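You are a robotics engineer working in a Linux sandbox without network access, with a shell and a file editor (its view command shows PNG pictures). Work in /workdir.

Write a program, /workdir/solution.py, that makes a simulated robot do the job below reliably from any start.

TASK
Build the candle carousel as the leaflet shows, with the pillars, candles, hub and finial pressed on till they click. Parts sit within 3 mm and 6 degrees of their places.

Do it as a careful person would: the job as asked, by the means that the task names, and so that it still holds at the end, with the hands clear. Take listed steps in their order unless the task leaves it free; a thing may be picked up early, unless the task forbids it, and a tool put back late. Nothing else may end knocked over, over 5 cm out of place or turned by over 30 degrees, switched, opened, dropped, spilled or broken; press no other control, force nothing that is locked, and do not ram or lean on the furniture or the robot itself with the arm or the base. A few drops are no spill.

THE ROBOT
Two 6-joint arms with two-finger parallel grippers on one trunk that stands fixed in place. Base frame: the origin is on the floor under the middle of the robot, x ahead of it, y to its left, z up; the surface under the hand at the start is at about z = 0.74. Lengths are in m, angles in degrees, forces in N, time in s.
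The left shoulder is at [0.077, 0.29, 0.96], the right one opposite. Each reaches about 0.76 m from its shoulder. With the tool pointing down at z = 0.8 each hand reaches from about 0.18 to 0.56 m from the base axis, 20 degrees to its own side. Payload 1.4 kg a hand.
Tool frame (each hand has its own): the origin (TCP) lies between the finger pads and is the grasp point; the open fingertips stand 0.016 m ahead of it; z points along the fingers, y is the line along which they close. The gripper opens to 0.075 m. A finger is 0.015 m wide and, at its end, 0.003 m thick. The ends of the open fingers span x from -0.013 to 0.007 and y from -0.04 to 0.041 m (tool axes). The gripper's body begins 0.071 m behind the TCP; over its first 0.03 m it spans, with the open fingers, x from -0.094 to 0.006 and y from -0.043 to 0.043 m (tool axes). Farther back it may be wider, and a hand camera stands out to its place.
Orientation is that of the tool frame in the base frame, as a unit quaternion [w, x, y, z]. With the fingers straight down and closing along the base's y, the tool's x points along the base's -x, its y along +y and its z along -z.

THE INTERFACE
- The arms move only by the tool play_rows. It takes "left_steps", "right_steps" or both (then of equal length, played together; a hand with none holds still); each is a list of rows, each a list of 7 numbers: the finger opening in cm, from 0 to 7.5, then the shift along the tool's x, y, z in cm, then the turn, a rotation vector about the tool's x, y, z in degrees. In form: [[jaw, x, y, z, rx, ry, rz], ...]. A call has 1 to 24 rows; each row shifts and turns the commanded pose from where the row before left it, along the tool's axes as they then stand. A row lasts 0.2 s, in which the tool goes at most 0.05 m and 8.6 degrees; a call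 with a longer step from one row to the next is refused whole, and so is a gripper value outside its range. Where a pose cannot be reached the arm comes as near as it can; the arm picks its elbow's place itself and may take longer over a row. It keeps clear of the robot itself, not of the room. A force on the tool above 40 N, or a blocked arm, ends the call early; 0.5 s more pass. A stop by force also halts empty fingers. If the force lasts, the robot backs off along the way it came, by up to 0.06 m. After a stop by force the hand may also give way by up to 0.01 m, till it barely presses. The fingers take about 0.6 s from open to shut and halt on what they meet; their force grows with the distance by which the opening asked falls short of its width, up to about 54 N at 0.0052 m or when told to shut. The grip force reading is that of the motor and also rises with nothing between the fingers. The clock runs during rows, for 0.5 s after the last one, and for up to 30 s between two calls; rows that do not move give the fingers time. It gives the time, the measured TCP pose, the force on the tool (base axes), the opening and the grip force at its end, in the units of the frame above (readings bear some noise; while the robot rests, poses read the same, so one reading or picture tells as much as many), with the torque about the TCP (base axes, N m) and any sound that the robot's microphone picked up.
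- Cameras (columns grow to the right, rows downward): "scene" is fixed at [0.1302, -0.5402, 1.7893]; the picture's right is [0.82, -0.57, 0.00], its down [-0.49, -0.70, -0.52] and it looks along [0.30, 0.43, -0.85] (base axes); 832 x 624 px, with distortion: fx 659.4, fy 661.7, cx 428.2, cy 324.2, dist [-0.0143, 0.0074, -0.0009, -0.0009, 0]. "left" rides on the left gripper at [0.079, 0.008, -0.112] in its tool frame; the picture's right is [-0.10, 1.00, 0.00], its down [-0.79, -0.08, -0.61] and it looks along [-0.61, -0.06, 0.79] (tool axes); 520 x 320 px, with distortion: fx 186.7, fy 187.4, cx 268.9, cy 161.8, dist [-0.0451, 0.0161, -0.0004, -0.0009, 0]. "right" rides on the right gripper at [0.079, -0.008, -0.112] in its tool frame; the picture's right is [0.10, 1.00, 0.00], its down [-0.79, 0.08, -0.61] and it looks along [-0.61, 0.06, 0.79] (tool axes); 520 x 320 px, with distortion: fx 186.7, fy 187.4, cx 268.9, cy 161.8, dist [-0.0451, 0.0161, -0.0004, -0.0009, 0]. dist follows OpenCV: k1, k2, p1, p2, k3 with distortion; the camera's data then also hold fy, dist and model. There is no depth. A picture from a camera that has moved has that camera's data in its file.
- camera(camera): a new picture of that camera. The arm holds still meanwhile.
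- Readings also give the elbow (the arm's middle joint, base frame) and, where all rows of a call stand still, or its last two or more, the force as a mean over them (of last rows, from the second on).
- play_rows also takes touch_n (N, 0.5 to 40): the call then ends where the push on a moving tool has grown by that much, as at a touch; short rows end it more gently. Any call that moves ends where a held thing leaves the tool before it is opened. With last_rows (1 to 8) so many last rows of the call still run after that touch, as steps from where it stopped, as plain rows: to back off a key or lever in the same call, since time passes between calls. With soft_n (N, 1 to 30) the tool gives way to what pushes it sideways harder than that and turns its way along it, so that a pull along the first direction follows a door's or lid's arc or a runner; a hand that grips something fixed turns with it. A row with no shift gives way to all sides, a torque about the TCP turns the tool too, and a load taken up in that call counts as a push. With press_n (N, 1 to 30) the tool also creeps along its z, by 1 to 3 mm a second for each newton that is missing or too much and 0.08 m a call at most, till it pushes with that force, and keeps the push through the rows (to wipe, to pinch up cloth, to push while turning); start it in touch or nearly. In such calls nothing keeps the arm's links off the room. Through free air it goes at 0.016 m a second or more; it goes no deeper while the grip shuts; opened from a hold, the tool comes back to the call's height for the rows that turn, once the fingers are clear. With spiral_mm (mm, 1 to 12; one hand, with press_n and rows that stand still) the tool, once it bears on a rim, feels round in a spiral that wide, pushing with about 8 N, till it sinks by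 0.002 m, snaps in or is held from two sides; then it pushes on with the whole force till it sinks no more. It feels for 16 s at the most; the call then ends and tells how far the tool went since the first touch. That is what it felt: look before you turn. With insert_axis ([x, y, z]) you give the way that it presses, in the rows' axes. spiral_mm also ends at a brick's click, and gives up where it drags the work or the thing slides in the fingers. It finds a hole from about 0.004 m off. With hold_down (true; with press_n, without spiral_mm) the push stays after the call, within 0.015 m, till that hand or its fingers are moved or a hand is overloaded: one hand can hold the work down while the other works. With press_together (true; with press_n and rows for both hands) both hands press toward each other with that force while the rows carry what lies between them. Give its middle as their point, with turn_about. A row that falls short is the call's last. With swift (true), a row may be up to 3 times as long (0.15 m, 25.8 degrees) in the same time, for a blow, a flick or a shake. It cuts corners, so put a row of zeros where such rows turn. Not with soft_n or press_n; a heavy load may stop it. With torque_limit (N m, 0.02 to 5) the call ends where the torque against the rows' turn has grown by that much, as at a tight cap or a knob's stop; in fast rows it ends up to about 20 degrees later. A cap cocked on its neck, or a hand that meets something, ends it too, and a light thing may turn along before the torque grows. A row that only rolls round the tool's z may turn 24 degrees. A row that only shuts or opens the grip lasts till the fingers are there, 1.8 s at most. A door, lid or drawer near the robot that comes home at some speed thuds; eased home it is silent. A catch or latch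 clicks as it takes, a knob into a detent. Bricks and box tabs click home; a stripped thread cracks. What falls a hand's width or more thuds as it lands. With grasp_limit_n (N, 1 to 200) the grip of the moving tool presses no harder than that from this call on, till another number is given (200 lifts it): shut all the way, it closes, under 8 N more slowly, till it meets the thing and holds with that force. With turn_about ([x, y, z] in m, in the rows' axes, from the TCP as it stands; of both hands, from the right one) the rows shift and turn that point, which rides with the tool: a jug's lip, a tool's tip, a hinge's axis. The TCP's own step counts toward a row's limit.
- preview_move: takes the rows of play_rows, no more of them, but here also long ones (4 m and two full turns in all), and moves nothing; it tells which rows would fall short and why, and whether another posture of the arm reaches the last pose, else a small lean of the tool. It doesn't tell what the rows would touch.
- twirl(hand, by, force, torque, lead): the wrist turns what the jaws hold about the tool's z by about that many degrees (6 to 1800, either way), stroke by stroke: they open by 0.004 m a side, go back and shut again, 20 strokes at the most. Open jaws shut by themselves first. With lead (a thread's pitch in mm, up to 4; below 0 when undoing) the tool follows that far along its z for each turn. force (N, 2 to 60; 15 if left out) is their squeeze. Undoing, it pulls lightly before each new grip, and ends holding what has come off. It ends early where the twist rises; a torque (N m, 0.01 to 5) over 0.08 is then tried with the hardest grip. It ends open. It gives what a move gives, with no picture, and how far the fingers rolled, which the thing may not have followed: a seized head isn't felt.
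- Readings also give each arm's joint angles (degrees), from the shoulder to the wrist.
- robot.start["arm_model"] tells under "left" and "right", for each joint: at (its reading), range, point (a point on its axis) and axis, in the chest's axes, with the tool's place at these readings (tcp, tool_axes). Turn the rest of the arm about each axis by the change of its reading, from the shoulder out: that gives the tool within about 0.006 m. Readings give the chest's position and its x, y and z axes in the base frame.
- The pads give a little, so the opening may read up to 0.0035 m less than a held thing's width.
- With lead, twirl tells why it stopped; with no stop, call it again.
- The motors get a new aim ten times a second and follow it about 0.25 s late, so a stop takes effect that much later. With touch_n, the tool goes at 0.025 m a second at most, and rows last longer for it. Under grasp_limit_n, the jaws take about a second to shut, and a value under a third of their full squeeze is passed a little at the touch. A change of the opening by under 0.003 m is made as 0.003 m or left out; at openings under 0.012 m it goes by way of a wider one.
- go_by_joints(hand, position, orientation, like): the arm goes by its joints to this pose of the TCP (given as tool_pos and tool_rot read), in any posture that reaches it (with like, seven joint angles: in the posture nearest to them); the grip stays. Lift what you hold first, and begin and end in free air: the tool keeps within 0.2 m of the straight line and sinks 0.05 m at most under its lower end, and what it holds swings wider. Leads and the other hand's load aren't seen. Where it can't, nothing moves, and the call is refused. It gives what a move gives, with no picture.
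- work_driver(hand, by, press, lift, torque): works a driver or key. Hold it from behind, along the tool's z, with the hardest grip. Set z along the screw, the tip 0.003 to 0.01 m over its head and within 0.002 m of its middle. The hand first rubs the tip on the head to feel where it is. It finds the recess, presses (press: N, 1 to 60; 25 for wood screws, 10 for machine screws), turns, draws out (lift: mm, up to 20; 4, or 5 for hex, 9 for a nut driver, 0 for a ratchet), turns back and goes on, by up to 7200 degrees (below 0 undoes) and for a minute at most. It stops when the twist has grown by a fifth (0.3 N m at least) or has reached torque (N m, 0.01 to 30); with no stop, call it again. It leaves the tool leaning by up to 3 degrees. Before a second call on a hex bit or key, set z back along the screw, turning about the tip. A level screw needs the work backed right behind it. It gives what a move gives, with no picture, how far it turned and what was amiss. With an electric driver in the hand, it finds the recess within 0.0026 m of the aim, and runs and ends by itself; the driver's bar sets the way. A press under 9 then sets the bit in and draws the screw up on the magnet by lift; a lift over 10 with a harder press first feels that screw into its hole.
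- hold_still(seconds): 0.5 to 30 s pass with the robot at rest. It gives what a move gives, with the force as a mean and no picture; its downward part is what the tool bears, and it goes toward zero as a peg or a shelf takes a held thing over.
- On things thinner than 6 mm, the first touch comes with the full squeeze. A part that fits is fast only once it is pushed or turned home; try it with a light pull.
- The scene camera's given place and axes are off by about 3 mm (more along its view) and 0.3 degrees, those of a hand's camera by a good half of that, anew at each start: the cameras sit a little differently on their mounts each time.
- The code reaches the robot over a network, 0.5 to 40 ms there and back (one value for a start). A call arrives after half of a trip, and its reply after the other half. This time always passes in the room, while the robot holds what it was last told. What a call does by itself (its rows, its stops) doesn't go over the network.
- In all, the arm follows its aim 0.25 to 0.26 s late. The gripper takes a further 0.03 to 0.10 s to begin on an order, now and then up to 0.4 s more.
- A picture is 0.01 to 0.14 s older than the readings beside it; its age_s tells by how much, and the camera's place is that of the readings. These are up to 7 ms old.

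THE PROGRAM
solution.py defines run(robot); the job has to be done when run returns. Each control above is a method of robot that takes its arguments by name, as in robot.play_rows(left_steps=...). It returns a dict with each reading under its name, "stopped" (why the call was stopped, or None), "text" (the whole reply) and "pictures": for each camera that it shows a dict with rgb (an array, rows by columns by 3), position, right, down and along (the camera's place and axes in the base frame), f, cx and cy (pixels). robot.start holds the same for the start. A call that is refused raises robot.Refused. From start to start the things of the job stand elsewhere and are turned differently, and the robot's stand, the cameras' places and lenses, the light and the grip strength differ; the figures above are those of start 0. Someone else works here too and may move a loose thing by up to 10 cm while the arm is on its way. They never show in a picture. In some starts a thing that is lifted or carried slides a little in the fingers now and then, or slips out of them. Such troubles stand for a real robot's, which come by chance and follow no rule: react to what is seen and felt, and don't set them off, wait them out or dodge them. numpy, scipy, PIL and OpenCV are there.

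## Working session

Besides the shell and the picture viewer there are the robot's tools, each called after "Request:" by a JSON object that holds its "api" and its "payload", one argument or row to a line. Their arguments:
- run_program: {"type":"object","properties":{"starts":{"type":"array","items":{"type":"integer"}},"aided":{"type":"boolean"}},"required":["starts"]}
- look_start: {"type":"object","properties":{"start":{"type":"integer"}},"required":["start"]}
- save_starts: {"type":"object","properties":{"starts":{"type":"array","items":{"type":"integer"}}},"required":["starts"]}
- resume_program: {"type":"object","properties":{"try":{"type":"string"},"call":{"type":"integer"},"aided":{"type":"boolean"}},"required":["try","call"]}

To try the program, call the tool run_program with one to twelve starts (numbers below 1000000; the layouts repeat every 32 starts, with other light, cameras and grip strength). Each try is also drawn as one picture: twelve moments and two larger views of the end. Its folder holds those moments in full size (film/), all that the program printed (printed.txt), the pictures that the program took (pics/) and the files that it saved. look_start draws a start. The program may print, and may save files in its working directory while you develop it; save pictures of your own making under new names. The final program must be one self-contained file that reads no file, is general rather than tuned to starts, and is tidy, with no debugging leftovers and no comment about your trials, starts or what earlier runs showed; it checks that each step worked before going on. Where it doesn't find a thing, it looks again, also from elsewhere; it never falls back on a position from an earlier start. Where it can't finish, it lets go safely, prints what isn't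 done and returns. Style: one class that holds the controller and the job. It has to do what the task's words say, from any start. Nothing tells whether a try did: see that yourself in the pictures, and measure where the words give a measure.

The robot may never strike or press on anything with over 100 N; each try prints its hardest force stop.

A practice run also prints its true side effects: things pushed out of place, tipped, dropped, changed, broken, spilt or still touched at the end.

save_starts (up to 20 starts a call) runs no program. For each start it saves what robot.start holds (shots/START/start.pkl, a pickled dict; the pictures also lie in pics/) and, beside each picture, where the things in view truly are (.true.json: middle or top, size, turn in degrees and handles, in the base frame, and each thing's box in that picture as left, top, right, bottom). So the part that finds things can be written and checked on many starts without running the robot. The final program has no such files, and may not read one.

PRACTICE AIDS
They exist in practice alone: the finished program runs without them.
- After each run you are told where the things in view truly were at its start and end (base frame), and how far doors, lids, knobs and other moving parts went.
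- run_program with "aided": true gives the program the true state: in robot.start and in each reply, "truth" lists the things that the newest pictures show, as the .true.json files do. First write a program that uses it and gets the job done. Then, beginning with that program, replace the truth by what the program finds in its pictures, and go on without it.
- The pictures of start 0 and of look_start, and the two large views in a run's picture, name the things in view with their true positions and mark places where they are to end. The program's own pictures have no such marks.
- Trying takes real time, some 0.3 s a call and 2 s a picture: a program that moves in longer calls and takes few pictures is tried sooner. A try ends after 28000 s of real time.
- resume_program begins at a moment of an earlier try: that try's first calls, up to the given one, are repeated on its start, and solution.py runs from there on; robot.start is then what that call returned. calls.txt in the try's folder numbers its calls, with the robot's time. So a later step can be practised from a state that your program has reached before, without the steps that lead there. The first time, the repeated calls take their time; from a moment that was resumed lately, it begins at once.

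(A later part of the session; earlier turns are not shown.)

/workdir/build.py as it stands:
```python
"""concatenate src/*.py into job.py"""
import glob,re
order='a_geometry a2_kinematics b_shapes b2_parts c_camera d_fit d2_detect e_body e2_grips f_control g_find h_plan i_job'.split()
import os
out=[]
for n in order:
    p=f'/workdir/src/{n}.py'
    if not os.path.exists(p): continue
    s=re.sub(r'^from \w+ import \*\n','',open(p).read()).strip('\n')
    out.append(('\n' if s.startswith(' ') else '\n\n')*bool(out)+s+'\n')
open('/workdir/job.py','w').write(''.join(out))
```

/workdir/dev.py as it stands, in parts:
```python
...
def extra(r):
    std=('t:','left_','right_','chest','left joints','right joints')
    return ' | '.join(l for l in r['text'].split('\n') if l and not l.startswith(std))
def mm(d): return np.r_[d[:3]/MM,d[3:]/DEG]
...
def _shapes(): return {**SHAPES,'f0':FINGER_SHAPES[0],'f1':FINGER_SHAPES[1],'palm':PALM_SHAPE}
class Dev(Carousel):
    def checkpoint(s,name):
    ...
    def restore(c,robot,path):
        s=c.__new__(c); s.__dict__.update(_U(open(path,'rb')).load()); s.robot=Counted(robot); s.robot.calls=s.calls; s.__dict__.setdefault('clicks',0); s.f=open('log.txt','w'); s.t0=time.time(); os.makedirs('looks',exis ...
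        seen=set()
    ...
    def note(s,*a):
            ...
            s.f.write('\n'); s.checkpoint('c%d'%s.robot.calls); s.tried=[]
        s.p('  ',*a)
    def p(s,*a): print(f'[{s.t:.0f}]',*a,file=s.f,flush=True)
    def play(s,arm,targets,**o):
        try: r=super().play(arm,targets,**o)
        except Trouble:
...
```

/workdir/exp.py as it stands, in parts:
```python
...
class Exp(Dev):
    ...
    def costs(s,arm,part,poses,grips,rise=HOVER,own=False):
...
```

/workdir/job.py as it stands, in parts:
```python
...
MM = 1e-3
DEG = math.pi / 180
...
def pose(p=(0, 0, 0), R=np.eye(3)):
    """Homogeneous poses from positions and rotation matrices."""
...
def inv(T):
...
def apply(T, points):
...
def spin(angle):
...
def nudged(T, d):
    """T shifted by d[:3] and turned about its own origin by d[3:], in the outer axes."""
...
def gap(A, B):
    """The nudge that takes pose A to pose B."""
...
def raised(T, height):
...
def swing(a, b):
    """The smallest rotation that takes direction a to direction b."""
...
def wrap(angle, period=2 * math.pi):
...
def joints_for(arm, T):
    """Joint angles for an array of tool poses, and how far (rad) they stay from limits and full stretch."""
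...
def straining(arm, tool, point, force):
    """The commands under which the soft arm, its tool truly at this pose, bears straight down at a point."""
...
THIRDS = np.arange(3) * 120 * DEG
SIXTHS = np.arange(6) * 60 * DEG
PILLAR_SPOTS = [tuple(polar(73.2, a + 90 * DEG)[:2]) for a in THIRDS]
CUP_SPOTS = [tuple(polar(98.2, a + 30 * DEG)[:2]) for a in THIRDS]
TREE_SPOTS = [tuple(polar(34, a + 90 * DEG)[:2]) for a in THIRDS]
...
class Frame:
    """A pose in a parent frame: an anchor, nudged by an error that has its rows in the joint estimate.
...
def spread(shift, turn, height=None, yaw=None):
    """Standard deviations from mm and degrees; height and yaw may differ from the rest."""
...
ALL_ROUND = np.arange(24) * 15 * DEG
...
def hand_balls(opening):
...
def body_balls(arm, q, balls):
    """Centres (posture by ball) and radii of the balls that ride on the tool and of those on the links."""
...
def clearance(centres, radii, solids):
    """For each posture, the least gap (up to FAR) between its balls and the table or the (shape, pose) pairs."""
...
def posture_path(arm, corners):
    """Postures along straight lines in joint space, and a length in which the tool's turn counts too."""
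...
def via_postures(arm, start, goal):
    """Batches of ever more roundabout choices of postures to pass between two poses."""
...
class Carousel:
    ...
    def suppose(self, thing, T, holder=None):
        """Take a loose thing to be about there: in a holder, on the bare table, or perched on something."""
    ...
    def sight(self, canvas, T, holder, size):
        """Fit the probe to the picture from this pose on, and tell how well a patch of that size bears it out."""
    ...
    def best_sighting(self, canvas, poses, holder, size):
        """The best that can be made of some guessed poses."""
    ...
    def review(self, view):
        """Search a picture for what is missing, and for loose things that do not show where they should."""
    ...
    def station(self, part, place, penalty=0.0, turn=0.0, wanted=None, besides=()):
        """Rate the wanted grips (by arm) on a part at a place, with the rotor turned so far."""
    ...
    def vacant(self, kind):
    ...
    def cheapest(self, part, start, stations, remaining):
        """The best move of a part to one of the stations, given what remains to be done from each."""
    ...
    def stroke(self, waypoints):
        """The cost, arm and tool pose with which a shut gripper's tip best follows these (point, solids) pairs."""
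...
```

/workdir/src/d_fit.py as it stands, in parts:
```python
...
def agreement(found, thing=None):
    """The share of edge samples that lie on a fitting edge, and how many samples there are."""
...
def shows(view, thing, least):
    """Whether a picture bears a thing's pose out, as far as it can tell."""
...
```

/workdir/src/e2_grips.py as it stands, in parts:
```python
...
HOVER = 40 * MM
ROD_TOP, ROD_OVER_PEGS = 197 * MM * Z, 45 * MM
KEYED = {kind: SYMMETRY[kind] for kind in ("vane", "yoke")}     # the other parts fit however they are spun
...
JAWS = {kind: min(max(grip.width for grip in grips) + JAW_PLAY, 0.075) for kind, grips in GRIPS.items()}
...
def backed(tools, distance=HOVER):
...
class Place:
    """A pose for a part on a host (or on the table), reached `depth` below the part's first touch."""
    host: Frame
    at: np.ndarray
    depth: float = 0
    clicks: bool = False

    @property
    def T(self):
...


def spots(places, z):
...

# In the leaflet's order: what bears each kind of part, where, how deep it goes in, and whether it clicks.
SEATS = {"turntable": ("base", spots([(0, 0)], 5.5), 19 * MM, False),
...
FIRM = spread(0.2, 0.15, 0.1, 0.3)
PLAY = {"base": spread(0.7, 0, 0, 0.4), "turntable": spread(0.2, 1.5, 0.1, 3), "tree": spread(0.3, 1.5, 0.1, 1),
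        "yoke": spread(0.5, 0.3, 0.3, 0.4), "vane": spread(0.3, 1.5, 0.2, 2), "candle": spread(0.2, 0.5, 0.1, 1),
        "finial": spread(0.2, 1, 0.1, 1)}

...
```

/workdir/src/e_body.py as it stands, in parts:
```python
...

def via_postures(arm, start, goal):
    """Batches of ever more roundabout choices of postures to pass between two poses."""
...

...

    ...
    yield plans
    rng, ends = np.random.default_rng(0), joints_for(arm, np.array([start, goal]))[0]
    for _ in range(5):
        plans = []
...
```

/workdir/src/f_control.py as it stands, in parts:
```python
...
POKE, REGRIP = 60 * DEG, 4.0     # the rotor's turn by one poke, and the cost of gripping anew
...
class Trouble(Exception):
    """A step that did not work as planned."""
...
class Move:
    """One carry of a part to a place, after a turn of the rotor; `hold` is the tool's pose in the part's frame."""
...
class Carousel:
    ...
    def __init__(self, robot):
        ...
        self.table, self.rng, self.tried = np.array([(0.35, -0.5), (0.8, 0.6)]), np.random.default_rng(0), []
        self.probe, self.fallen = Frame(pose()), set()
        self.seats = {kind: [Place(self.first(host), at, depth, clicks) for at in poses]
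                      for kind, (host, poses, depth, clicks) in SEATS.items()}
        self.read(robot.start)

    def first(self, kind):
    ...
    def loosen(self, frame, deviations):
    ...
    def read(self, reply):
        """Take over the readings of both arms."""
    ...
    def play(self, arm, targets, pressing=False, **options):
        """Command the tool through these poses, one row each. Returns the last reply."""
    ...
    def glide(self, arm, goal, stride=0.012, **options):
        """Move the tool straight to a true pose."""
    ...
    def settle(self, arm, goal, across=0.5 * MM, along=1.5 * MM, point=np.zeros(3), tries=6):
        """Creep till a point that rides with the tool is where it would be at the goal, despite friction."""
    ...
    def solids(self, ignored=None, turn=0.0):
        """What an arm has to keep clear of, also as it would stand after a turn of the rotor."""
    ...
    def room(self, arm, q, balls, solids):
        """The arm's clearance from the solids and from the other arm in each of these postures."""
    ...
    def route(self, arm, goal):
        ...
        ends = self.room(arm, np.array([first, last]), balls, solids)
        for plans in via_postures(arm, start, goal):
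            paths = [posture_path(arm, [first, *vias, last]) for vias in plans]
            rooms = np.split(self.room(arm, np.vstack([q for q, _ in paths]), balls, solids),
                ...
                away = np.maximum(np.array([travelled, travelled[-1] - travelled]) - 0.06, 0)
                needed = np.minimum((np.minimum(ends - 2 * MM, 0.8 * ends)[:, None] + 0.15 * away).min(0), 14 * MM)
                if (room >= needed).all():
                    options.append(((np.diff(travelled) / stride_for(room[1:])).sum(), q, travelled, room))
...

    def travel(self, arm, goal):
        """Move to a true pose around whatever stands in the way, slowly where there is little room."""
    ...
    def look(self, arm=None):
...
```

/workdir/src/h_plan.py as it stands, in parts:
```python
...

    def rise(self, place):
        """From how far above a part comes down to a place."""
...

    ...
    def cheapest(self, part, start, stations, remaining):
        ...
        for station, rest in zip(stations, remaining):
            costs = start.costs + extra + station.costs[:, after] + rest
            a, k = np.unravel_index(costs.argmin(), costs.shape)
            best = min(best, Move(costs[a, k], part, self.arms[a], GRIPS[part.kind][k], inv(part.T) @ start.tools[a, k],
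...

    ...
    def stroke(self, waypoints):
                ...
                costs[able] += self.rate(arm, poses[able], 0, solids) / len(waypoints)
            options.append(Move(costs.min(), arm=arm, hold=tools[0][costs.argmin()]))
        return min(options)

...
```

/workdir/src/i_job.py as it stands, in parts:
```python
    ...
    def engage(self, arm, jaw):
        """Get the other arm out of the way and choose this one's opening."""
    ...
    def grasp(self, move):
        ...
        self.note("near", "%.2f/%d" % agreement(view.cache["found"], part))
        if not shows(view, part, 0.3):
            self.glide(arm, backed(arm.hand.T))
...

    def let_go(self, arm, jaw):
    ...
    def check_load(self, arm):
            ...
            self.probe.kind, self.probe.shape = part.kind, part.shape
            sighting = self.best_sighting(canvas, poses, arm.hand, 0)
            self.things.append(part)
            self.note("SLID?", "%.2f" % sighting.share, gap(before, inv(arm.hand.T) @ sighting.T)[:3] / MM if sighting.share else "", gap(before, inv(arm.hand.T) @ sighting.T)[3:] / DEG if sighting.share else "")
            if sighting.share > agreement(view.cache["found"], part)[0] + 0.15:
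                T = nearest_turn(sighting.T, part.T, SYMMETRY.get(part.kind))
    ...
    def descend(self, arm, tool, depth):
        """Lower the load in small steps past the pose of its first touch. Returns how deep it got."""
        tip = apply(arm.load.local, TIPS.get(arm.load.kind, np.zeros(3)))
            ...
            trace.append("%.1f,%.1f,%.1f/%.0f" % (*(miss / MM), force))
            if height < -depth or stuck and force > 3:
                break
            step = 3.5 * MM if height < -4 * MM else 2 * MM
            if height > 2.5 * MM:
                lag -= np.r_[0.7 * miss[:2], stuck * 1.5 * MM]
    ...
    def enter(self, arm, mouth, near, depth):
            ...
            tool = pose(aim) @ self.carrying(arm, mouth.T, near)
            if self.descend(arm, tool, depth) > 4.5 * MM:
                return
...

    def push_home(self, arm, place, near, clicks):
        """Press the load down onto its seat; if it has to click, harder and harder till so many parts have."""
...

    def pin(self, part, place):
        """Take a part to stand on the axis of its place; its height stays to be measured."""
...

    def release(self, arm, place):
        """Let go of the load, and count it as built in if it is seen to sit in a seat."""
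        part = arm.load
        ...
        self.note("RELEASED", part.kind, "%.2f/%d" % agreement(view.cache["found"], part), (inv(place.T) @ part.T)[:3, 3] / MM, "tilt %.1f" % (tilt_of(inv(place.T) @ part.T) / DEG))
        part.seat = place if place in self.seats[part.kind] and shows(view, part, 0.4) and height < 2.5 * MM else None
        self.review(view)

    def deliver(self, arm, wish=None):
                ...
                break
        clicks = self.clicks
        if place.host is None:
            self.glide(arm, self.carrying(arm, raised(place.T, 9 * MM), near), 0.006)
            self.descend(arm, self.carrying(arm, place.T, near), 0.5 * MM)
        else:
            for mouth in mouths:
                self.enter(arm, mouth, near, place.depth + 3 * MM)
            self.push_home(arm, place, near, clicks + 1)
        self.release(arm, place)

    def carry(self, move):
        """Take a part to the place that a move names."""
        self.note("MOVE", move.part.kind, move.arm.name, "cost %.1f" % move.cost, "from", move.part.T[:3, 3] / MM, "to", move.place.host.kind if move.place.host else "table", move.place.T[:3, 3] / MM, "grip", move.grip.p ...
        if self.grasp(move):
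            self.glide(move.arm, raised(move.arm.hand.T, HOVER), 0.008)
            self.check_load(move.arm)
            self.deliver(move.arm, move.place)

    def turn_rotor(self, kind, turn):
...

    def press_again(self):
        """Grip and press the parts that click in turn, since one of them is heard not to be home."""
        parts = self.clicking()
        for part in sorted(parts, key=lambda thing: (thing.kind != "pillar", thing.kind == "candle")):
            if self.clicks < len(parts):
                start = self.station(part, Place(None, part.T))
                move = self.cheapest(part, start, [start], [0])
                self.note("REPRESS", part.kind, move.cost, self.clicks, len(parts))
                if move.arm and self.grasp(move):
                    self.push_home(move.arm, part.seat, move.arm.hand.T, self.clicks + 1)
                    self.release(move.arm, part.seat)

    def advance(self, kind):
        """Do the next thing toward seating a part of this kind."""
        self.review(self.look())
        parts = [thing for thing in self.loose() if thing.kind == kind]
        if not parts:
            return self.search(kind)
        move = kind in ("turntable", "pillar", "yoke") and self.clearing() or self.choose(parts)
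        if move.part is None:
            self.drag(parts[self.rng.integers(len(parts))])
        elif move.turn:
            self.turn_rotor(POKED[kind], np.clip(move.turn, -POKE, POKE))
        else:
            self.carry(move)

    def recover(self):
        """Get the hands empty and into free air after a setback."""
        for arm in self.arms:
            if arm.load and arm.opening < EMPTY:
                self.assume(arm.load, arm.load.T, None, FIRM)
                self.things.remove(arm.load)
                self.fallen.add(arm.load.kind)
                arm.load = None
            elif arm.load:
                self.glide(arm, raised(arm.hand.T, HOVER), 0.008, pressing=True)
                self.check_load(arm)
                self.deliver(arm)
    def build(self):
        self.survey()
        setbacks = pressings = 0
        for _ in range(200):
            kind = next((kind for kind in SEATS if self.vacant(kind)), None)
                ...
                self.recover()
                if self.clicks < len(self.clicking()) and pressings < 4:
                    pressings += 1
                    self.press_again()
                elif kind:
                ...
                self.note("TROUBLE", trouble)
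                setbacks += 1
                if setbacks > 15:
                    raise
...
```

View /workdir/v/m.png

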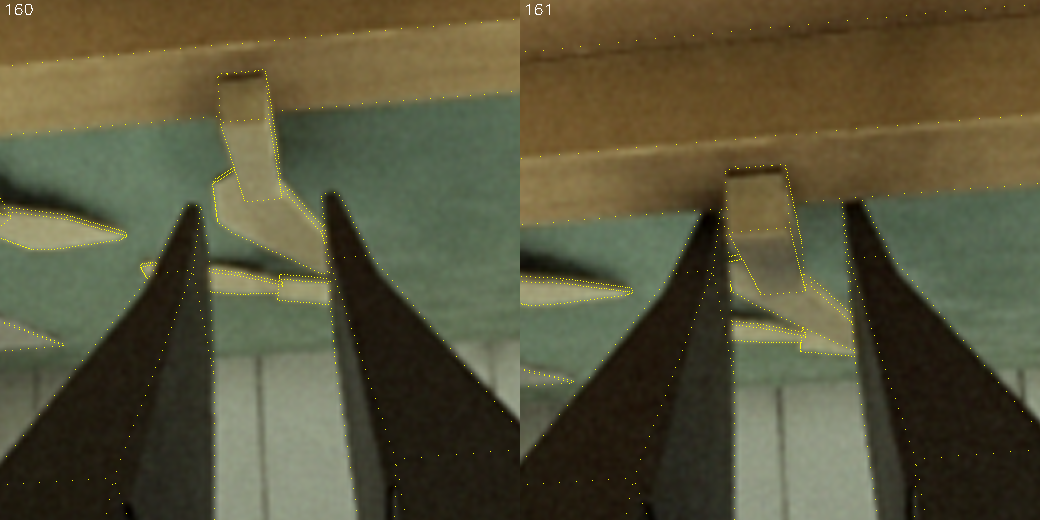

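```bash
cd /workdir; python3 - <<'E'
import re
def sub(path,a,b,cnt=1):
    s=open(path).read(); assert a in s,(path,a); open(path,'w').write(s.replace(a,b,cnt))
G='src/e2_grips.py'; I='src/i_job.py'; F='src/f_control.py'
sub(G,'''    """A pose for a part on a host (or on the table), reached `depth` below the part's first touch."""
    host: Frame
    at: np.ndarray
    depth: float = 0
    clicks: bool = False
''','''    """A pose for a part on a host (or on the table), reached `depth` below its first touch and with some force."""
    host: Frame
    at: np.ndarray
    depth: float = 0
    force: float = 1

    @property
    def clicks(self):
        return self.force > 6
''')
s=open(G).read(); a=s.index("# In the leaflet's order"); b=s.index("POKED =")
s=s[:a]+'''# In the leaflet's order: what bears each kind of part, where, how deep it goes in, and how hard it is pushed.
SEATS = {"turntable": ("base", spots([(0, 0)], 4.3), 20 * MM, 1),
         "tree": ("turntable", list(spin(THIRDS) @ spots(TREE_SPOTS[:1], 24.2)), 8.3 * MM, 1),
         "pillar": ("base", spots(PILLAR_SPOTS, 6.6), 8.8 * MM, 13),
         "candle": ("base", spots(CUP_SPOTS, 19), 12 * MM, 16),
         "yoke": ("base", spots([(0, 0)], 147.3), 9.8 * MM, 0),
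         "hub": ("turntable", spots([(0, 0)], 186.5), 11.8 * MM, 20),
         "vane": ("hub", list(spin(SIXTHS) @ spots([(18.9, 0)], 29.2)), 12 * MM, 2.5),
         "finial": ("hub", spots([(0, 0)], 29.2), 11.5 * MM, 12)}
SUNK = 4.5 * MM     # how deep a part is surely in its hole
'''+s[b:]
open(G,'w').write(s)
sub(F,'''[Place(self.first(host), at, depth, clicks) for at in poses]
                      for kind, (host, poses, depth, clicks) in SEATS.items()}''','''[Place(self.first(host), at, depth, force) for at in poses]
                      for kind, (host, poses, depth, force) in SEATS.items()}''')
sub(F,"self.probe, self.fallen = Frame(pose()), set()","self.probe, self.fallen, self.pressings = Frame(pose()), set(), {}")
sub(I,"if not shows(view, part, 0.3):","if not shows(view, part, 0.25):")
sub(I,'''            sighting = self.best_sighting(canvas, poses, arm.hand, 0)
''','''            still, sighting = self.sight(canvas, part.T, arm.hand, 0), self.best_sighting(canvas, poses, arm.hand, 0)
''')
sub(I,'''self.note("SLID?", "%.2f" % sighting.share,''','''self.note("SLID?", "%.2f %.2f" % (still.share, sighting.share),''')
sub(I,'''if sighting.share > agreement(view.cache["found"], part)[0] + 0.15:''','''if sighting.share > max(still.share + 0.2, 0.6):''')
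sub(I,'''"""Lower the load in small steps past the pose of its first touch. Returns how deep it got."""''','''"""Lower the load in small steps to so far past the pose of its first touch. Returns how deep it got."""''')
sub(I,'''            if height < -depth or stuck and force > 3:
                break
            step = 3.5 * MM if height < -4 * MM else 2 * MM
''','''            if height < -depth or stuck and (force > 3 or height < min(2 * MM - depth, -SUNK)):
                break
            step = 3.5 * MM if 3 * MM - depth < height < -4 * MM else 2 * MM
''')
sub(I,"if self.descend(arm, tool, depth) > 4.5 * MM:","if self.descend(arm, tool, depth) > SUNK:")
s=open(I).read(); a=s.index("    def push_home"); b=s.index("    def pin(")
s=s[:a]+'''    def push_home(self, arm, place, near, clicks, tries=4):
        """Press the load down onto its seat; if it has to click, harder and harder till so many parts have."""
        upright = self.carrying(arm, pose(arm.load.T[:3, 3], place.T[:3, :3]), near)
        self.note("home", (arm.load.T[:3, 3] - place.T[:3, 3]) / MM, gap(upright, arm.hand.T)[3:] / DEG)
        if place.force:
            self.press(arm, upright, arm.load.T[:3, 3], place.force + 4 * np.arange(tries if place.clicks else 1), clicks)
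        self.jostle(place.host)

    def press(self, arm, tool, point, forces, clicks):
        """Bear down at a point with one force after the other, till so many parts have clicked home."""
        for force in np.minimum(forces, 28):
            up, down = (np.linspace(1, force, min(most, round(force / step) + 2))[1:] for most, step in ((14, 1.5), (9, 2.5)))
            self.play(arm, list(straining(arm, tool, point, np.r_[up, force, force, down[-2::-1], 0.5])), pressing=True)
            self.note("push", force, gap(tool, arm.hand.T)[:3] / MM, self.clicks - clicks)
            if self.clicks >= clicks:
                break

'''+s[b:]
open(I,'w').write(s)
sub(I,'''    def release(self, arm, place):
        """Let go of the load, and count it as built in if it is seen to sit in a seat."""''','''    def release(self, arm, place, clicked):
        """Let go of the load, and count it as built in if it has clicked or is seen to sit in a seat."""''')
sub(I,'''        part.seat = place if place in self.seats[part.kind] and shows(view, part, 0.4) and height < 2.5 * MM else None
''','''        if place in self.seats[part.kind] and (clicked or shows(view, part, 0.3) and height < 2.5 * MM):
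            part.seat = place
            self.pressings.setdefault(part, (0.1 if part.kind == "pillar" else 1.5) * clicked)
''')
sub(I,"self.enter(arm, mouth, near, place.depth + 3 * MM)","self.enter(arm, mouth, near, place.depth - 2.7 * MM)")
sub(I,'''            self.push_home(arm, place, near, clicks + 1)
        self.release(arm, place)
''','''            clicks = self.clicks
            self.push_home(arm, place, near, clicks + 1)
        self.release(arm, place, place.clicks and self.clicks > clicks)
''')
sub(I,'''        if self.grasp(move):
            self.glide(move.arm, raised(move.arm.hand.T, HOVER), 0.008)
            self.check_load(move.arm)
            self.deliver(move.arm, move.place)
''','''        holder = move.part.parent
        if self.grasp(move):
            if holder is not None:
                self.draw_out(move.arm, holder)
            self.glide(move.arm, raised(move.arm.hand.T, HOVER - 12 * MM * (holder is not None)), 0.008)
            if holder is None:
                self.check_load(move.arm)
            self.deliver(move.arm, move.place)
''')
sub(I,'''    def carry(self, move):''','''    def draw_out(self, arm, holder):
        """Rock the load up out of its hole, and see that it has not wedged there and taken the holder along."""
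        part, start, beat = arm.load, arm.hand.T, np.arange(1, 25)
        upright = pose(part.T[:3, 3], swing(part.T[:3, 2], Z) @ part.T[:3, :3])
        for rock in (1.2 * DEG, 2.5 * DEG, 4 * DEG):
            rocking = rock * np.c_[np.cos(beat), np.sin(beat)] * np.minimum(np.minimum(beat, 24 - beat) / 3, 1)[:, None]
            tools = nudged(upright, np.c_[np.outer(beat * 0.8 * MM, Z), rocking, 0 * beat]) @ inv(part.local)
            self.play(arm, [self.bear(arm, tool, -1) for tool in tools])
            self.loosen(holder, PLAY[holder.kind])
            view = self.look(arm)
            self.note("DRAWN", holder.kind, "%.2f/%d" % agreement(view.cache["found"], holder), gap(start, arm.hand.T)[:3] / MM, gap(tools[-1], arm.hand.T)[3:] / DEG)
            if shows(view, holder, 0.3):
                return
            self.glide(arm, start, 0.005)
        self.suppose(part, part.T, holder)
        self.let_go(arm, JAWS[part.kind])
        raise Trouble(f"the {part.kind} sticks in the {holder.kind}")

    def carry(self, move):''')
s=open(I).read(); a=s.index("    def press_again"); b=s.index("    def advance")
s=s[:a]+'''    def press_again(self):
        """Press once more on the part that is likeliest not to be home, since one is heard not to be."""
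        part, yoke, enough = min(self.clicking(), key=self.pressings.get), self.first("yoke"), len(self.clicking())
        self.note("REPRESS", part.kind, part.T[:3, 3] / MM, self.clicks, enough)
        self.pressings[part] += 1
        self.review(self.look())
        if part.kind == "pillar" and yoke.seat:
            return self.press_through_yoke(part)
        start = self.station(part, Place(None, part.T))
        move = self.cheapest(part, start, [start], [0])
        if move.arm and self.grasp(move):
            self.push_home(move.arm, part.seat, move.arm.hand.T, self.clicks + 1, 3)
            self.release(move.arm, part.seat, True)

    def press_through_yoke(self, pillar):
        """Press a pillar home with a fingertip on the yoke's arm above it."""
        base = self.first("base")
        point = apply(base.T, pillar.seat.at[:3, 3] * (0.92, 0.92, 0) + YOKE_TOP * Z)
        turns = sorted(wrap(ALL_ROUND), key=abs) if len(self.vacant("vane")) < 6 else [0]
        move = next((replace(move, turn=turn) for turn in turns
                     if (move := self.stroke([(point + 2 * MM * Z, self.solids(turn=turn))])).cost < np.inf), None)
        if move is None:
            raise Trouble("no finger gets at the yoke")
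        if move.turn:
            self.pressings[pillar] -= 0.7
            return self.turn_rotor("vane", np.clip(move.turn, -POKE, POKE))
        self.engage(move.arm, 0)
        self.travel(move.arm, backed(move.hold))
        self.look(move.arm)
        move.hold[:3, 3] += apply(base.T, pillar.seat.at[:3, 3] * (0.92, 0.92, 0) + YOKE_TOP * Z) - point
        self.glide(move.arm, raised(move.hold, 3 * MM), 0.008)
        self.settle(move.arm, raised(move.hold, 2 * MM), 1.5 * MM, 2 * MM)
        self.press(move.arm, raised(move.arm.hand.T, -3 * MM), point, pillar.seat.force + np.array([2, 7]), self.clicks + 1)
        self.glide(move.arm, backed(raised(move.hold, 6 * MM)), 0.008)
        self.jostle(self.first("yoke"))

'''+s[b:]
open(I,'w').write(s)
sub(I,'''                if self.clicks < len(self.clicking()) and pressings < 4:
                    pressings += 1
''','''                if self.clicks < len(self.clicking()) and pressings < 15:
                    pressings += 1
''')
sub(G,"ROD_TOP, ROD_OVER_PEGS = 197 * MM * Z, 45 * MM","ROD_TOP, ROD_OVER_PEGS, YOKE_TOP = 197 * MM * Z, 45 * MM, 157 * MM")
sub(G,'''        "finial": spread(0.2, 1, 0.1, 1)}''','''        "finial": spread(0.2, 1, 0.1, 1), "hub": FIRM} | dict.fromkeys(("tray", "rack", "block"), spread(2, 0, 0, 1.5))''')
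sub(I,'''            self.loosen(holder, PLAY[holder.kind])
''','''            self.jostle(holder)
''')
sub(G,''', "hub": FIRM} |''','''} |''')
sub('dev.py',"if l and not l.startswith(std))","if l and not l.startswith(std) and (not l.startswith('stops so') or r['stopped']))")
sub('dev.py','''        s.p('  ',*a)
''','''        s.p('  ',*a)
        s.troubles=getattr(s,'troubles',0)+(a[0] in('TROUBLE','REPRESS'))
        if s.troubles>MAXTROUBLE or time.time()-s.t0>MAXREAL or a[0]=='STEP' and a[1] in STOPAT or os.path.exists('/workdir/STOP'): raise Halt(a)
''')
sub('dev.py',"class Dev(Carousel):","class Halt(Exception): pass\nMAXTROUBLE,MAXREAL,STOPAT=6,3300,()\nclass Dev(Carousel):")
sub('dev.py',"s.__dict__.setdefault('clicks',0);","""s.troubles=0
        if 'pressings' not in s.__dict__:
            s.pressings={t:(.1 if t.kind=='pillar' else 1.5) for t in s.kit if t.seat}
            for k,(h,ps,dp,f) in SEATS.items():
                for p,at in zip(s.seats[k],ps): p.at,p.depth,p.force=at,dp,f; p.__dict__.pop('clicks',None)
        s.__dict__.setdefault('clicks',0);""")
E
cat > solution.py <<'E'
import sys; sys.path.insert(0,'/workdir')
import os
os.environ['OMP_NUM_THREADS']=os.environ['OPENBLAS_NUM_THREADS']='1'
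from dev import *
import traceback
RESUME='039_start0/c411.ck'
def run(robot):
    if RESUME: s=Dev.restore(robot,'/workdir/runs/'+RESUME); s.survey=lambda:None
    else: s=Dev(robot)
    s.verbose=False
    try: s.run()
    except Halt as h: print('HALT',h)
    except Exception: s.p(traceback.format_exc()); print(traceback.format_exc()[-300:])
    print('real %.0fs robot %.0fs clicks %d'%(time.time()-s.t0,s.t,s.clicks))
E
python3 build.py; export OMP_NUM_THREADS=1; time python3 t_mock.py 0 2>&1 | tail -30 | cut -c1-140
```

```text
       ~~~~~~~~~~^^^^^^
  File "/workdir/t_mock.py", line 15, in grasp
    def grasp(m): r.w=m.grip.width; return g(m)
                                           ~^^^
  File "/workdir/job.py", line 1812, in grasp
    self.travel(arm, backed(part.T @ move.hold))
    ~~~~~~~~~~~^^^^^^^^^^^^^^^^^^^^^^^^^^^^^^^^^
  File "/workdir/job.py", line 1396, in travel
    q, travelled, room = self.route(arm, goal)
                         ~~~~~~~~~~^^^^^^^^^^^
  File "/workdir/job.py", line 1392, in route
    raise Trouble(f"no clear way for the {arm.name} arm")
job.Trouble: no clear way for the left arm

During handling of the above exception, another exception occurred:

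Traceback (most recent call last):
  File "/workdir/t_mock.py", line 19, in <module>
    s.run(); print(r.calls,r.r['t']); os.system("grep 'MOVE\\|TROUB\\|POKE\\|DRAG\\|REPR' log.txt | cut -c1-150")
    ~~~~~^^
  File "/workdir/job.py", line 2148, in run
    self.build()
    ~~~~~~~~~~^^
  File "/workdir/job.py", line 2141, in build
    self.note("TROUBLE", trouble)
    ~~~~~~~~~^^^^^^^^^^^^^^^^^^^^
  File "/workdir/dev.py", line 87, in note
    if s.troubles>MAXTROUBLE or time.time()-s.t0>MAXREAL or a[0]=='STEP' and a[1] in STOPAT or os.path.exists('/workdir/STOP'): raise Halt(a
                                                                                                                                ^^^^^^^^^^^^
dev.Halt: ('TROUBLE', Trouble('no clear way for the left arm'))
real	0m33.740s
user	0m32.633s
sys	0m0.380s
```

```bash
cd /workdir; f=$(ls -td /tmp/plan*/ | head -1)log.txt; grep 'MOVE\|TROUB\|POKE\|DRAG\|REPR' $f | tail -14 | cut -c1-170
```

```text
[544]    MOVE vane left cost 4.1 from [582.7 413.8 751.7] to hub [485.4 101.9 955.9] grip [21.   0.   5.4] [-0.5  0.4 -0.8] askew
[544]    TROUBLE no clear way for the left arm
[544]    MOVE vane left cost 4.1 from [582.7 413.8 751.7] to hub [485.4 101.9 955.9] grip [21.   0.   5.4] [-0.5  0.4 -0.8] askew
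[544]    TROUBLE no clear way for the left arm
[544]    MOVE vane left cost 4.1 from [582.7 413.8 751.7] to hub [485.4 101.9 955.9] grip [21.   0.   5.4] [-0.5  0.4 -0.8] askew
[544]    TROUBLE no clear way for the left arm
[544]    MOVE vane left cost 4.1 from [582.7 413.8 751.7] to hub [485.4 101.9 955.9] grip [21.   0.   5.4] [-0.5  0.4 -0.8] askew
[544]    TROUBLE no clear way for the left arm
[544]    MOVE vane left cost 4.1 from [582.7 413.8 751.7] to hub [485.4 101.9 955.9] grip [21.   0.   5.4] [-0.5  0.4 -0.8] askew
[544]    TROUBLE no clear way for the left arm
[544]    MOVE vane left cost 4.1 from [582.7 413.8 751.7] to hub [485.4 101.9 955.9] grip [21.   0.   5.4] [-0.5  0.4 -0.8] askew
[544]    TROUBLE no clear way for the left arm
[544]    MOVE vane left cost 4.1 from [582.7 413.8 751.7] to hub [485.4 101.9 955.9] grip [21.   0.   5.4] [-0.5  0.4 -0.8] askew
[544]    TROUBLE no clear way for the left arm
```

```bash
cd /workdir; export OMP_NUM_THREADS=1; D=$(ls -td /tmp/plan*/ | head -1); tail -22 $D/log.txt | head -0; grep -B8 -m1 TROUB $D/log.txt | cut -c1-150; cat > t_rt.py <<E
from t_plan import *
import glob
ck=sorted(glob.glob('$D/c*.ck'),key=os.path.getmtime)
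print(ck[-1:])
E
python3 t_rt.py
```

```text
[532]    STEP vane
[532]    DRAG vane left [702.7 413.8 751.7] [582.7 413.8 751.7] [ 0.6  0.  -0.8]
[537]    confirm vane 0.00/0 True [0. 0. 0.] [0. 0. 0.]
[544]    confirm vane 0.00/0 True [0. 0. 0.] [0. 0. 0.]

[544]    STEP vane
[544]    MOVE vane left cost 4.1 from [582.7 413.8 751.7] to hub [485.4 101.9 955.9] grip [21.   0.   5.4] [-0.5  0.4 -0.8] askew
[544]    TROUBLE no clear way for the left arm
[]
```

```bash
cd /workdir; export OMP_NUM_THREADS=1; sed -e 's/^s.run().*//' t_mock.py > t_rt.py; cat >> t_rt.py <<'E'
ro=s.route
def route(arm,goal):
    try: return ro(arm,goal)
    except Trouble:
        balls=hand_balls(max(arm.jaw,arm.opening)); solids=s.solids(arm.load)
        q,sl=joints_for(arm,np.array([arm.hand.T,goal])); print('q',q/DEG,sl/DEG,'ends',s.room(arm,q,balls,solids)/MM,'start',arm.hand.T[:3,3]/MM,goal[:3,3]/MM,goal[:3,2])
        for k in (0,1):
            print([(t.kind,round(clearance(*body_balls(arm,q[k:k+1],balls),[(t.shape,t.T)])[0]/MM)) for t in s.things if clearance(*body_balls(arm,q[k:k+1],balls),[(t.shape,t.T)])[0]<.02])
        for plans in via_postures(arm,arm.hand.T,goal):
            o=[]
            for vias in plans[:12]:
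                qq,tr=posture_path(arm,[q[0],*vias,q[1]]); r=s.room(arm,qq,balls,solids); o.append('%d:%.0f@%.0f/%.0f'%(len(vias),r.min()/MM,tr[r.argmin()]/MM,tr[-1]/MM))
            print(*o)
        sys.exit()
s.route=route; s.run()
E
python3 t_rt.py 0
```

```text
q [[-11.7  39.  109.2  -7.6  82.5  81. ]
 [  0.4  67.4  43.9  66.1 126.5  84.7]] [37.   9.1] ends [20.6 16.1] start [571.8 339.9 803.6] [581.3 359.7 794.5] [ 0.   0.6 -0.8]
[]
[('candle', 16)]
0:5@186/283 2:5@48/343
3:8@33/868 2:8@33/897 2:3@677/803 3:9@38/1281 2:8@67/394 2:9@24/758 2:9@23/764 2:-11@100/482 2:9@23/984 2:8@23/556 2:-14@505/634 2:-52@530/731
2:-16@561/754 2:8@22/1301 3:9@22/984 2:8@22/614 2:3@814/934 2:-3@381/634 2:-14@250/555 3:-9@1128/1266 2:-59@395/662 2:8@106/635 2:8@23/754 2:9@46/901
2:8@519/631 2:9@23/913 2:-11@821/933 2:9@22/841 2:9@48/1244 2:8@38/1313 2:8@32/824 2:9@22/1149 2:-9@88/411 2:-14@1268/1417 2:9@29/1327 2:-2@611/727
2:-7@439/556 2:8@22/859 3:-18@955/1104 2:12@34/1233 2:-5@504/669 2:-35@315/587 3:-16@1044/1213 2:9@41/990 2:9@37/565 2:-2@669/804 2:8@38/698 2:9@31/767
2:-5@1296/1435 2:-29@298/511 2:8@22/598 2:8@37/938 2:1@405/480 2:9@36/754 2:-8@112/397 2:8@23/852 2:-28@621/789 2:3@1011/1146 2:-26@375/512 2:-22@303/497
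```

```bash
cd /workdir; python3 - <<'E'
def sub(path,a,b,cnt=1):
    s=open(path).read(); assert a in s,(path,a); open(path,'w').write(s.replace(a,b,cnt))
G='src/e2_grips.py'; I='src/i_job.py'; F='src/f_control.py'; H='src/h_plan.py'; B='src/e_body.py'
sub(B,"def via_postures(arm, start, goal):","def via_postures(arm, start, goal, rng):")
sub(B,"    rng, ends = np.random.default_rng(0), joints_for(arm, np.array([start, goal]))[0]\n    for _ in range(5):","    ends = joints_for(arm, np.array([start, goal]))[0]\n    for _ in range(8):")
sub(F,'''        for plans in via_postures(arm, start, goal):
''','''        for batch, plans in enumerate(via_postures(arm, start, goal, self.rng)):
''')
sub(F,'''0.15 * away).min(0), 14 * MM)
''','''0.15 * away).min(0), (14 - batch) * MM)
''')
sub(F,"self.probe, self.fallen, self.pressings = Frame(pose()), set(), {}","self.probe, self.fallen, self.pressings, self.setbacks = Frame(pose()), set(), {}, 0")
sub(H,'''            costs = start.costs + extra + station.costs[:, after] + rest
''','''            costs = start.costs + extra + station.costs[:, after] + rest + self.variety(start.costs)
''')
sub(H,'''            options.append(Move(costs.min(), arm=arm,''','''            costs += self.variety(costs)
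            options.append(Move(costs.min(), arm=arm,''')
sub(H,'''    def rise(self, place):''','''    def variety(self, costs):
        """Chance costs that grow with each setback, so that what has failed is not just done again."""
        return min(self.setbacks, 4) * self.rng.uniform(-0.3, 1.5, costs.shape)

    def rise(self, place):''')
sub(I,"            part.seat = place\n","            part.seat, self.setbacks = place, 0\n")
sub(I,"        setbacks = pressings = 0\n","        pressings = 0\n")
sub(I,'''                setbacks += 1
                if setbacks > 15:''','''                self.setbacks += 1
                if self.setbacks > 10:''')
sub('dev.py',"s.troubles=0\n","s.troubles=0; s.__dict__.setdefault('setbacks',0)\n")
E
python3 build.py; export OMP_NUM_THREADS=1; time python3 t_mock.py 0 2>&1 | tail -14 | cut -c1-140
```

```text
[339]    MOVE hub left cost 0.6 from [298.1  82.4 740.1] to turntable [502.1  93.2 928.6] grip [ 0.  0. 20.] [ 0.6  0.  -0.8] 
[371]    MOVE vane left cost 2.5 from [377.3 505.9 752.4] to hub [519.   84.6 956. ] grip [21.   0.   5.4] [ 0.6  0.2 -0.7] askew
[394]    MOVE vane left cost 2.7 from [483.8 380.5 764.3] to hub [518.  103.5 956. ] grip [21.   0.   5.4] [ 0.6  0.  -0.8] 
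[416]    MOVE vane left cost 2.7 from [686.3 534.5 752.5] to hub [485.4 101.9 956.1] grip [21.   0.   5.4] [-0.5  0.  -0.9] 
[440]    MOVE vane left cost 3.8 from [539.3 274.1 751.3] to hub [503.1  74.4 956.1] grip [21.   0.   5.4] [ 0.8  0.2 -0.6] askew
[465]    MOVE vane left cost 14.9 from [352.9 264.8 753.7] to tray [484.3 305.4 764.3] grip [34.   0.   5.4] [ 0.2  0.5 -0.8] askew
[490]    POKE vane -60 cost 0.2
[501]    MOVE vane left cost 2.8 from [484.3 305.4 764.7] to hub [518.1 103.5 956. ] grip [21.   0.   5.4] [ 0.6  0.  -0.8] 
[530]    DRAG vane left [702.7 413.8 751.7] [582.7 413.8 751.7] [ 0.6  0.  -0.8]
[542]    MOVE vane left cost 4.1 from [582.7 413.8 751.7] to hub [485.4 101.9 956.1] grip [21.   0.   5.4] [-0.5  0.4 -0.8] askew
[566]    MOVE finial left cost 9.4 from [ 265.5 -140.4  748.3] to table [317.8 522.6 747.8] grip [ 0.  0. 20.] [-1.   0.   0.2] 
[587]    MOVE finial left cost 2.2 from [317.7 522.6 746.9] to hub [502.2  93.3 956. ] grip [ 0.  0. 20.] [ 0.9  0.  -0.3] 
All parts are built in.
412 622.0000000000001
real	0m28.236s
user	0m27.758s
sys	0m0.381s
```

Request:
{"api": "resume_program", "payload": {
  "try": "039_start0",
  "call": 411,
  "aided": true
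}}

```text
start 0: the program ran to its end; ended at 1500 s after 802 calls; force stops 0; side effects: none; picture: runs/040_start0/film.png
truly, at the start (base frame, m): carousel base middle [0.504, 0.101, 0.756], turned -93.0 degrees; turntable middle [0.311, -0.35, 0.83], turned -70.0 degrees; fir tree middle [0.485, -0.121, 0.771], turned -172.0 degrees; fir tree middle [0.272, 0.006, 0.771], turned 43.0 degrees; fir tree middle [0.299, -0.045, 0.771], turned -175.0 degrees; three-armed yoke middle [0.622, -0.37, 0.752], turned -167.0 degrees; vane middle [0.405, 0.566, 0.747], turned 64.0 degrees; vane middle [0.381, 0.321, 0.752], turned 61.0 degrees; vane middle [0.593, 0.293, 0.747], turned 10.0 degrees; vane middle [0.642, 0.541, 0.747], turned -177.0 degrees; vane middle [0.54, 0.39, 0.767], turned 0.0 degrees; vane middle [0.705, 0.375, 0.747], turned -95.0 degrees; pillar middle [0.428, -0.088, 0.825], turned -92.0 degrees; candle middle [0.373, -0.086, 0.783], turned -92.0 degrees; pillar middle [0.426, -0.14, 0.825], turned -92.0 degrees; candle middle [0.371, -0.138, 0.783], turned -92.0 degrees
truly, at the end (base frame, m): carousel base middle [0.505, 0.101, 0.756], turned -93.0 degrees; turntable middle [0.504, 0.101, 0.844], turned -126.0 degrees; fir tree middle [0.477, 0.121, 0.802], turned 35.0 degrees; fir tree middle [0.535, 0.115, 0.802], turned -10.0 degrees; fir tree middle [0.501, 0.067, 0.801], turned -62.0 degrees; three-armed yoke middle [0.523, 0.1, 0.901], turned -93.0 degrees; vane middle [0.505, 0.172, 0.962], turned 89.0 degrees; vane middle [0.566, 0.136, 0.962], turned 30.0 degrees; vane middle [0.443, 0.137, 0.962], turned 149.0 degrees; vane middle [0.504, 0.03, 0.961], turned -91.0 degrees; vane middle [0.443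, 0.066, 0.962], turned -150.0 degrees; vane middle [0.636, 0.356, 0.747], turned -34.0 degrees; pillar middle [0.471, 0.166, 0.823], turned -64.0 degrees; candle middle [0.55, 0.014, 0.797], turned -72.0 degrees; pillar middle [0.465, 0.04, 0.823], turned -85.0 degrees; candle middle [0.407, 0.106, 0.797], turned -70.0 degrees
HALT ('TROUBLE', Trouble('the jaws missed the vane'))
real 710s robot 1500s clicks 7
```

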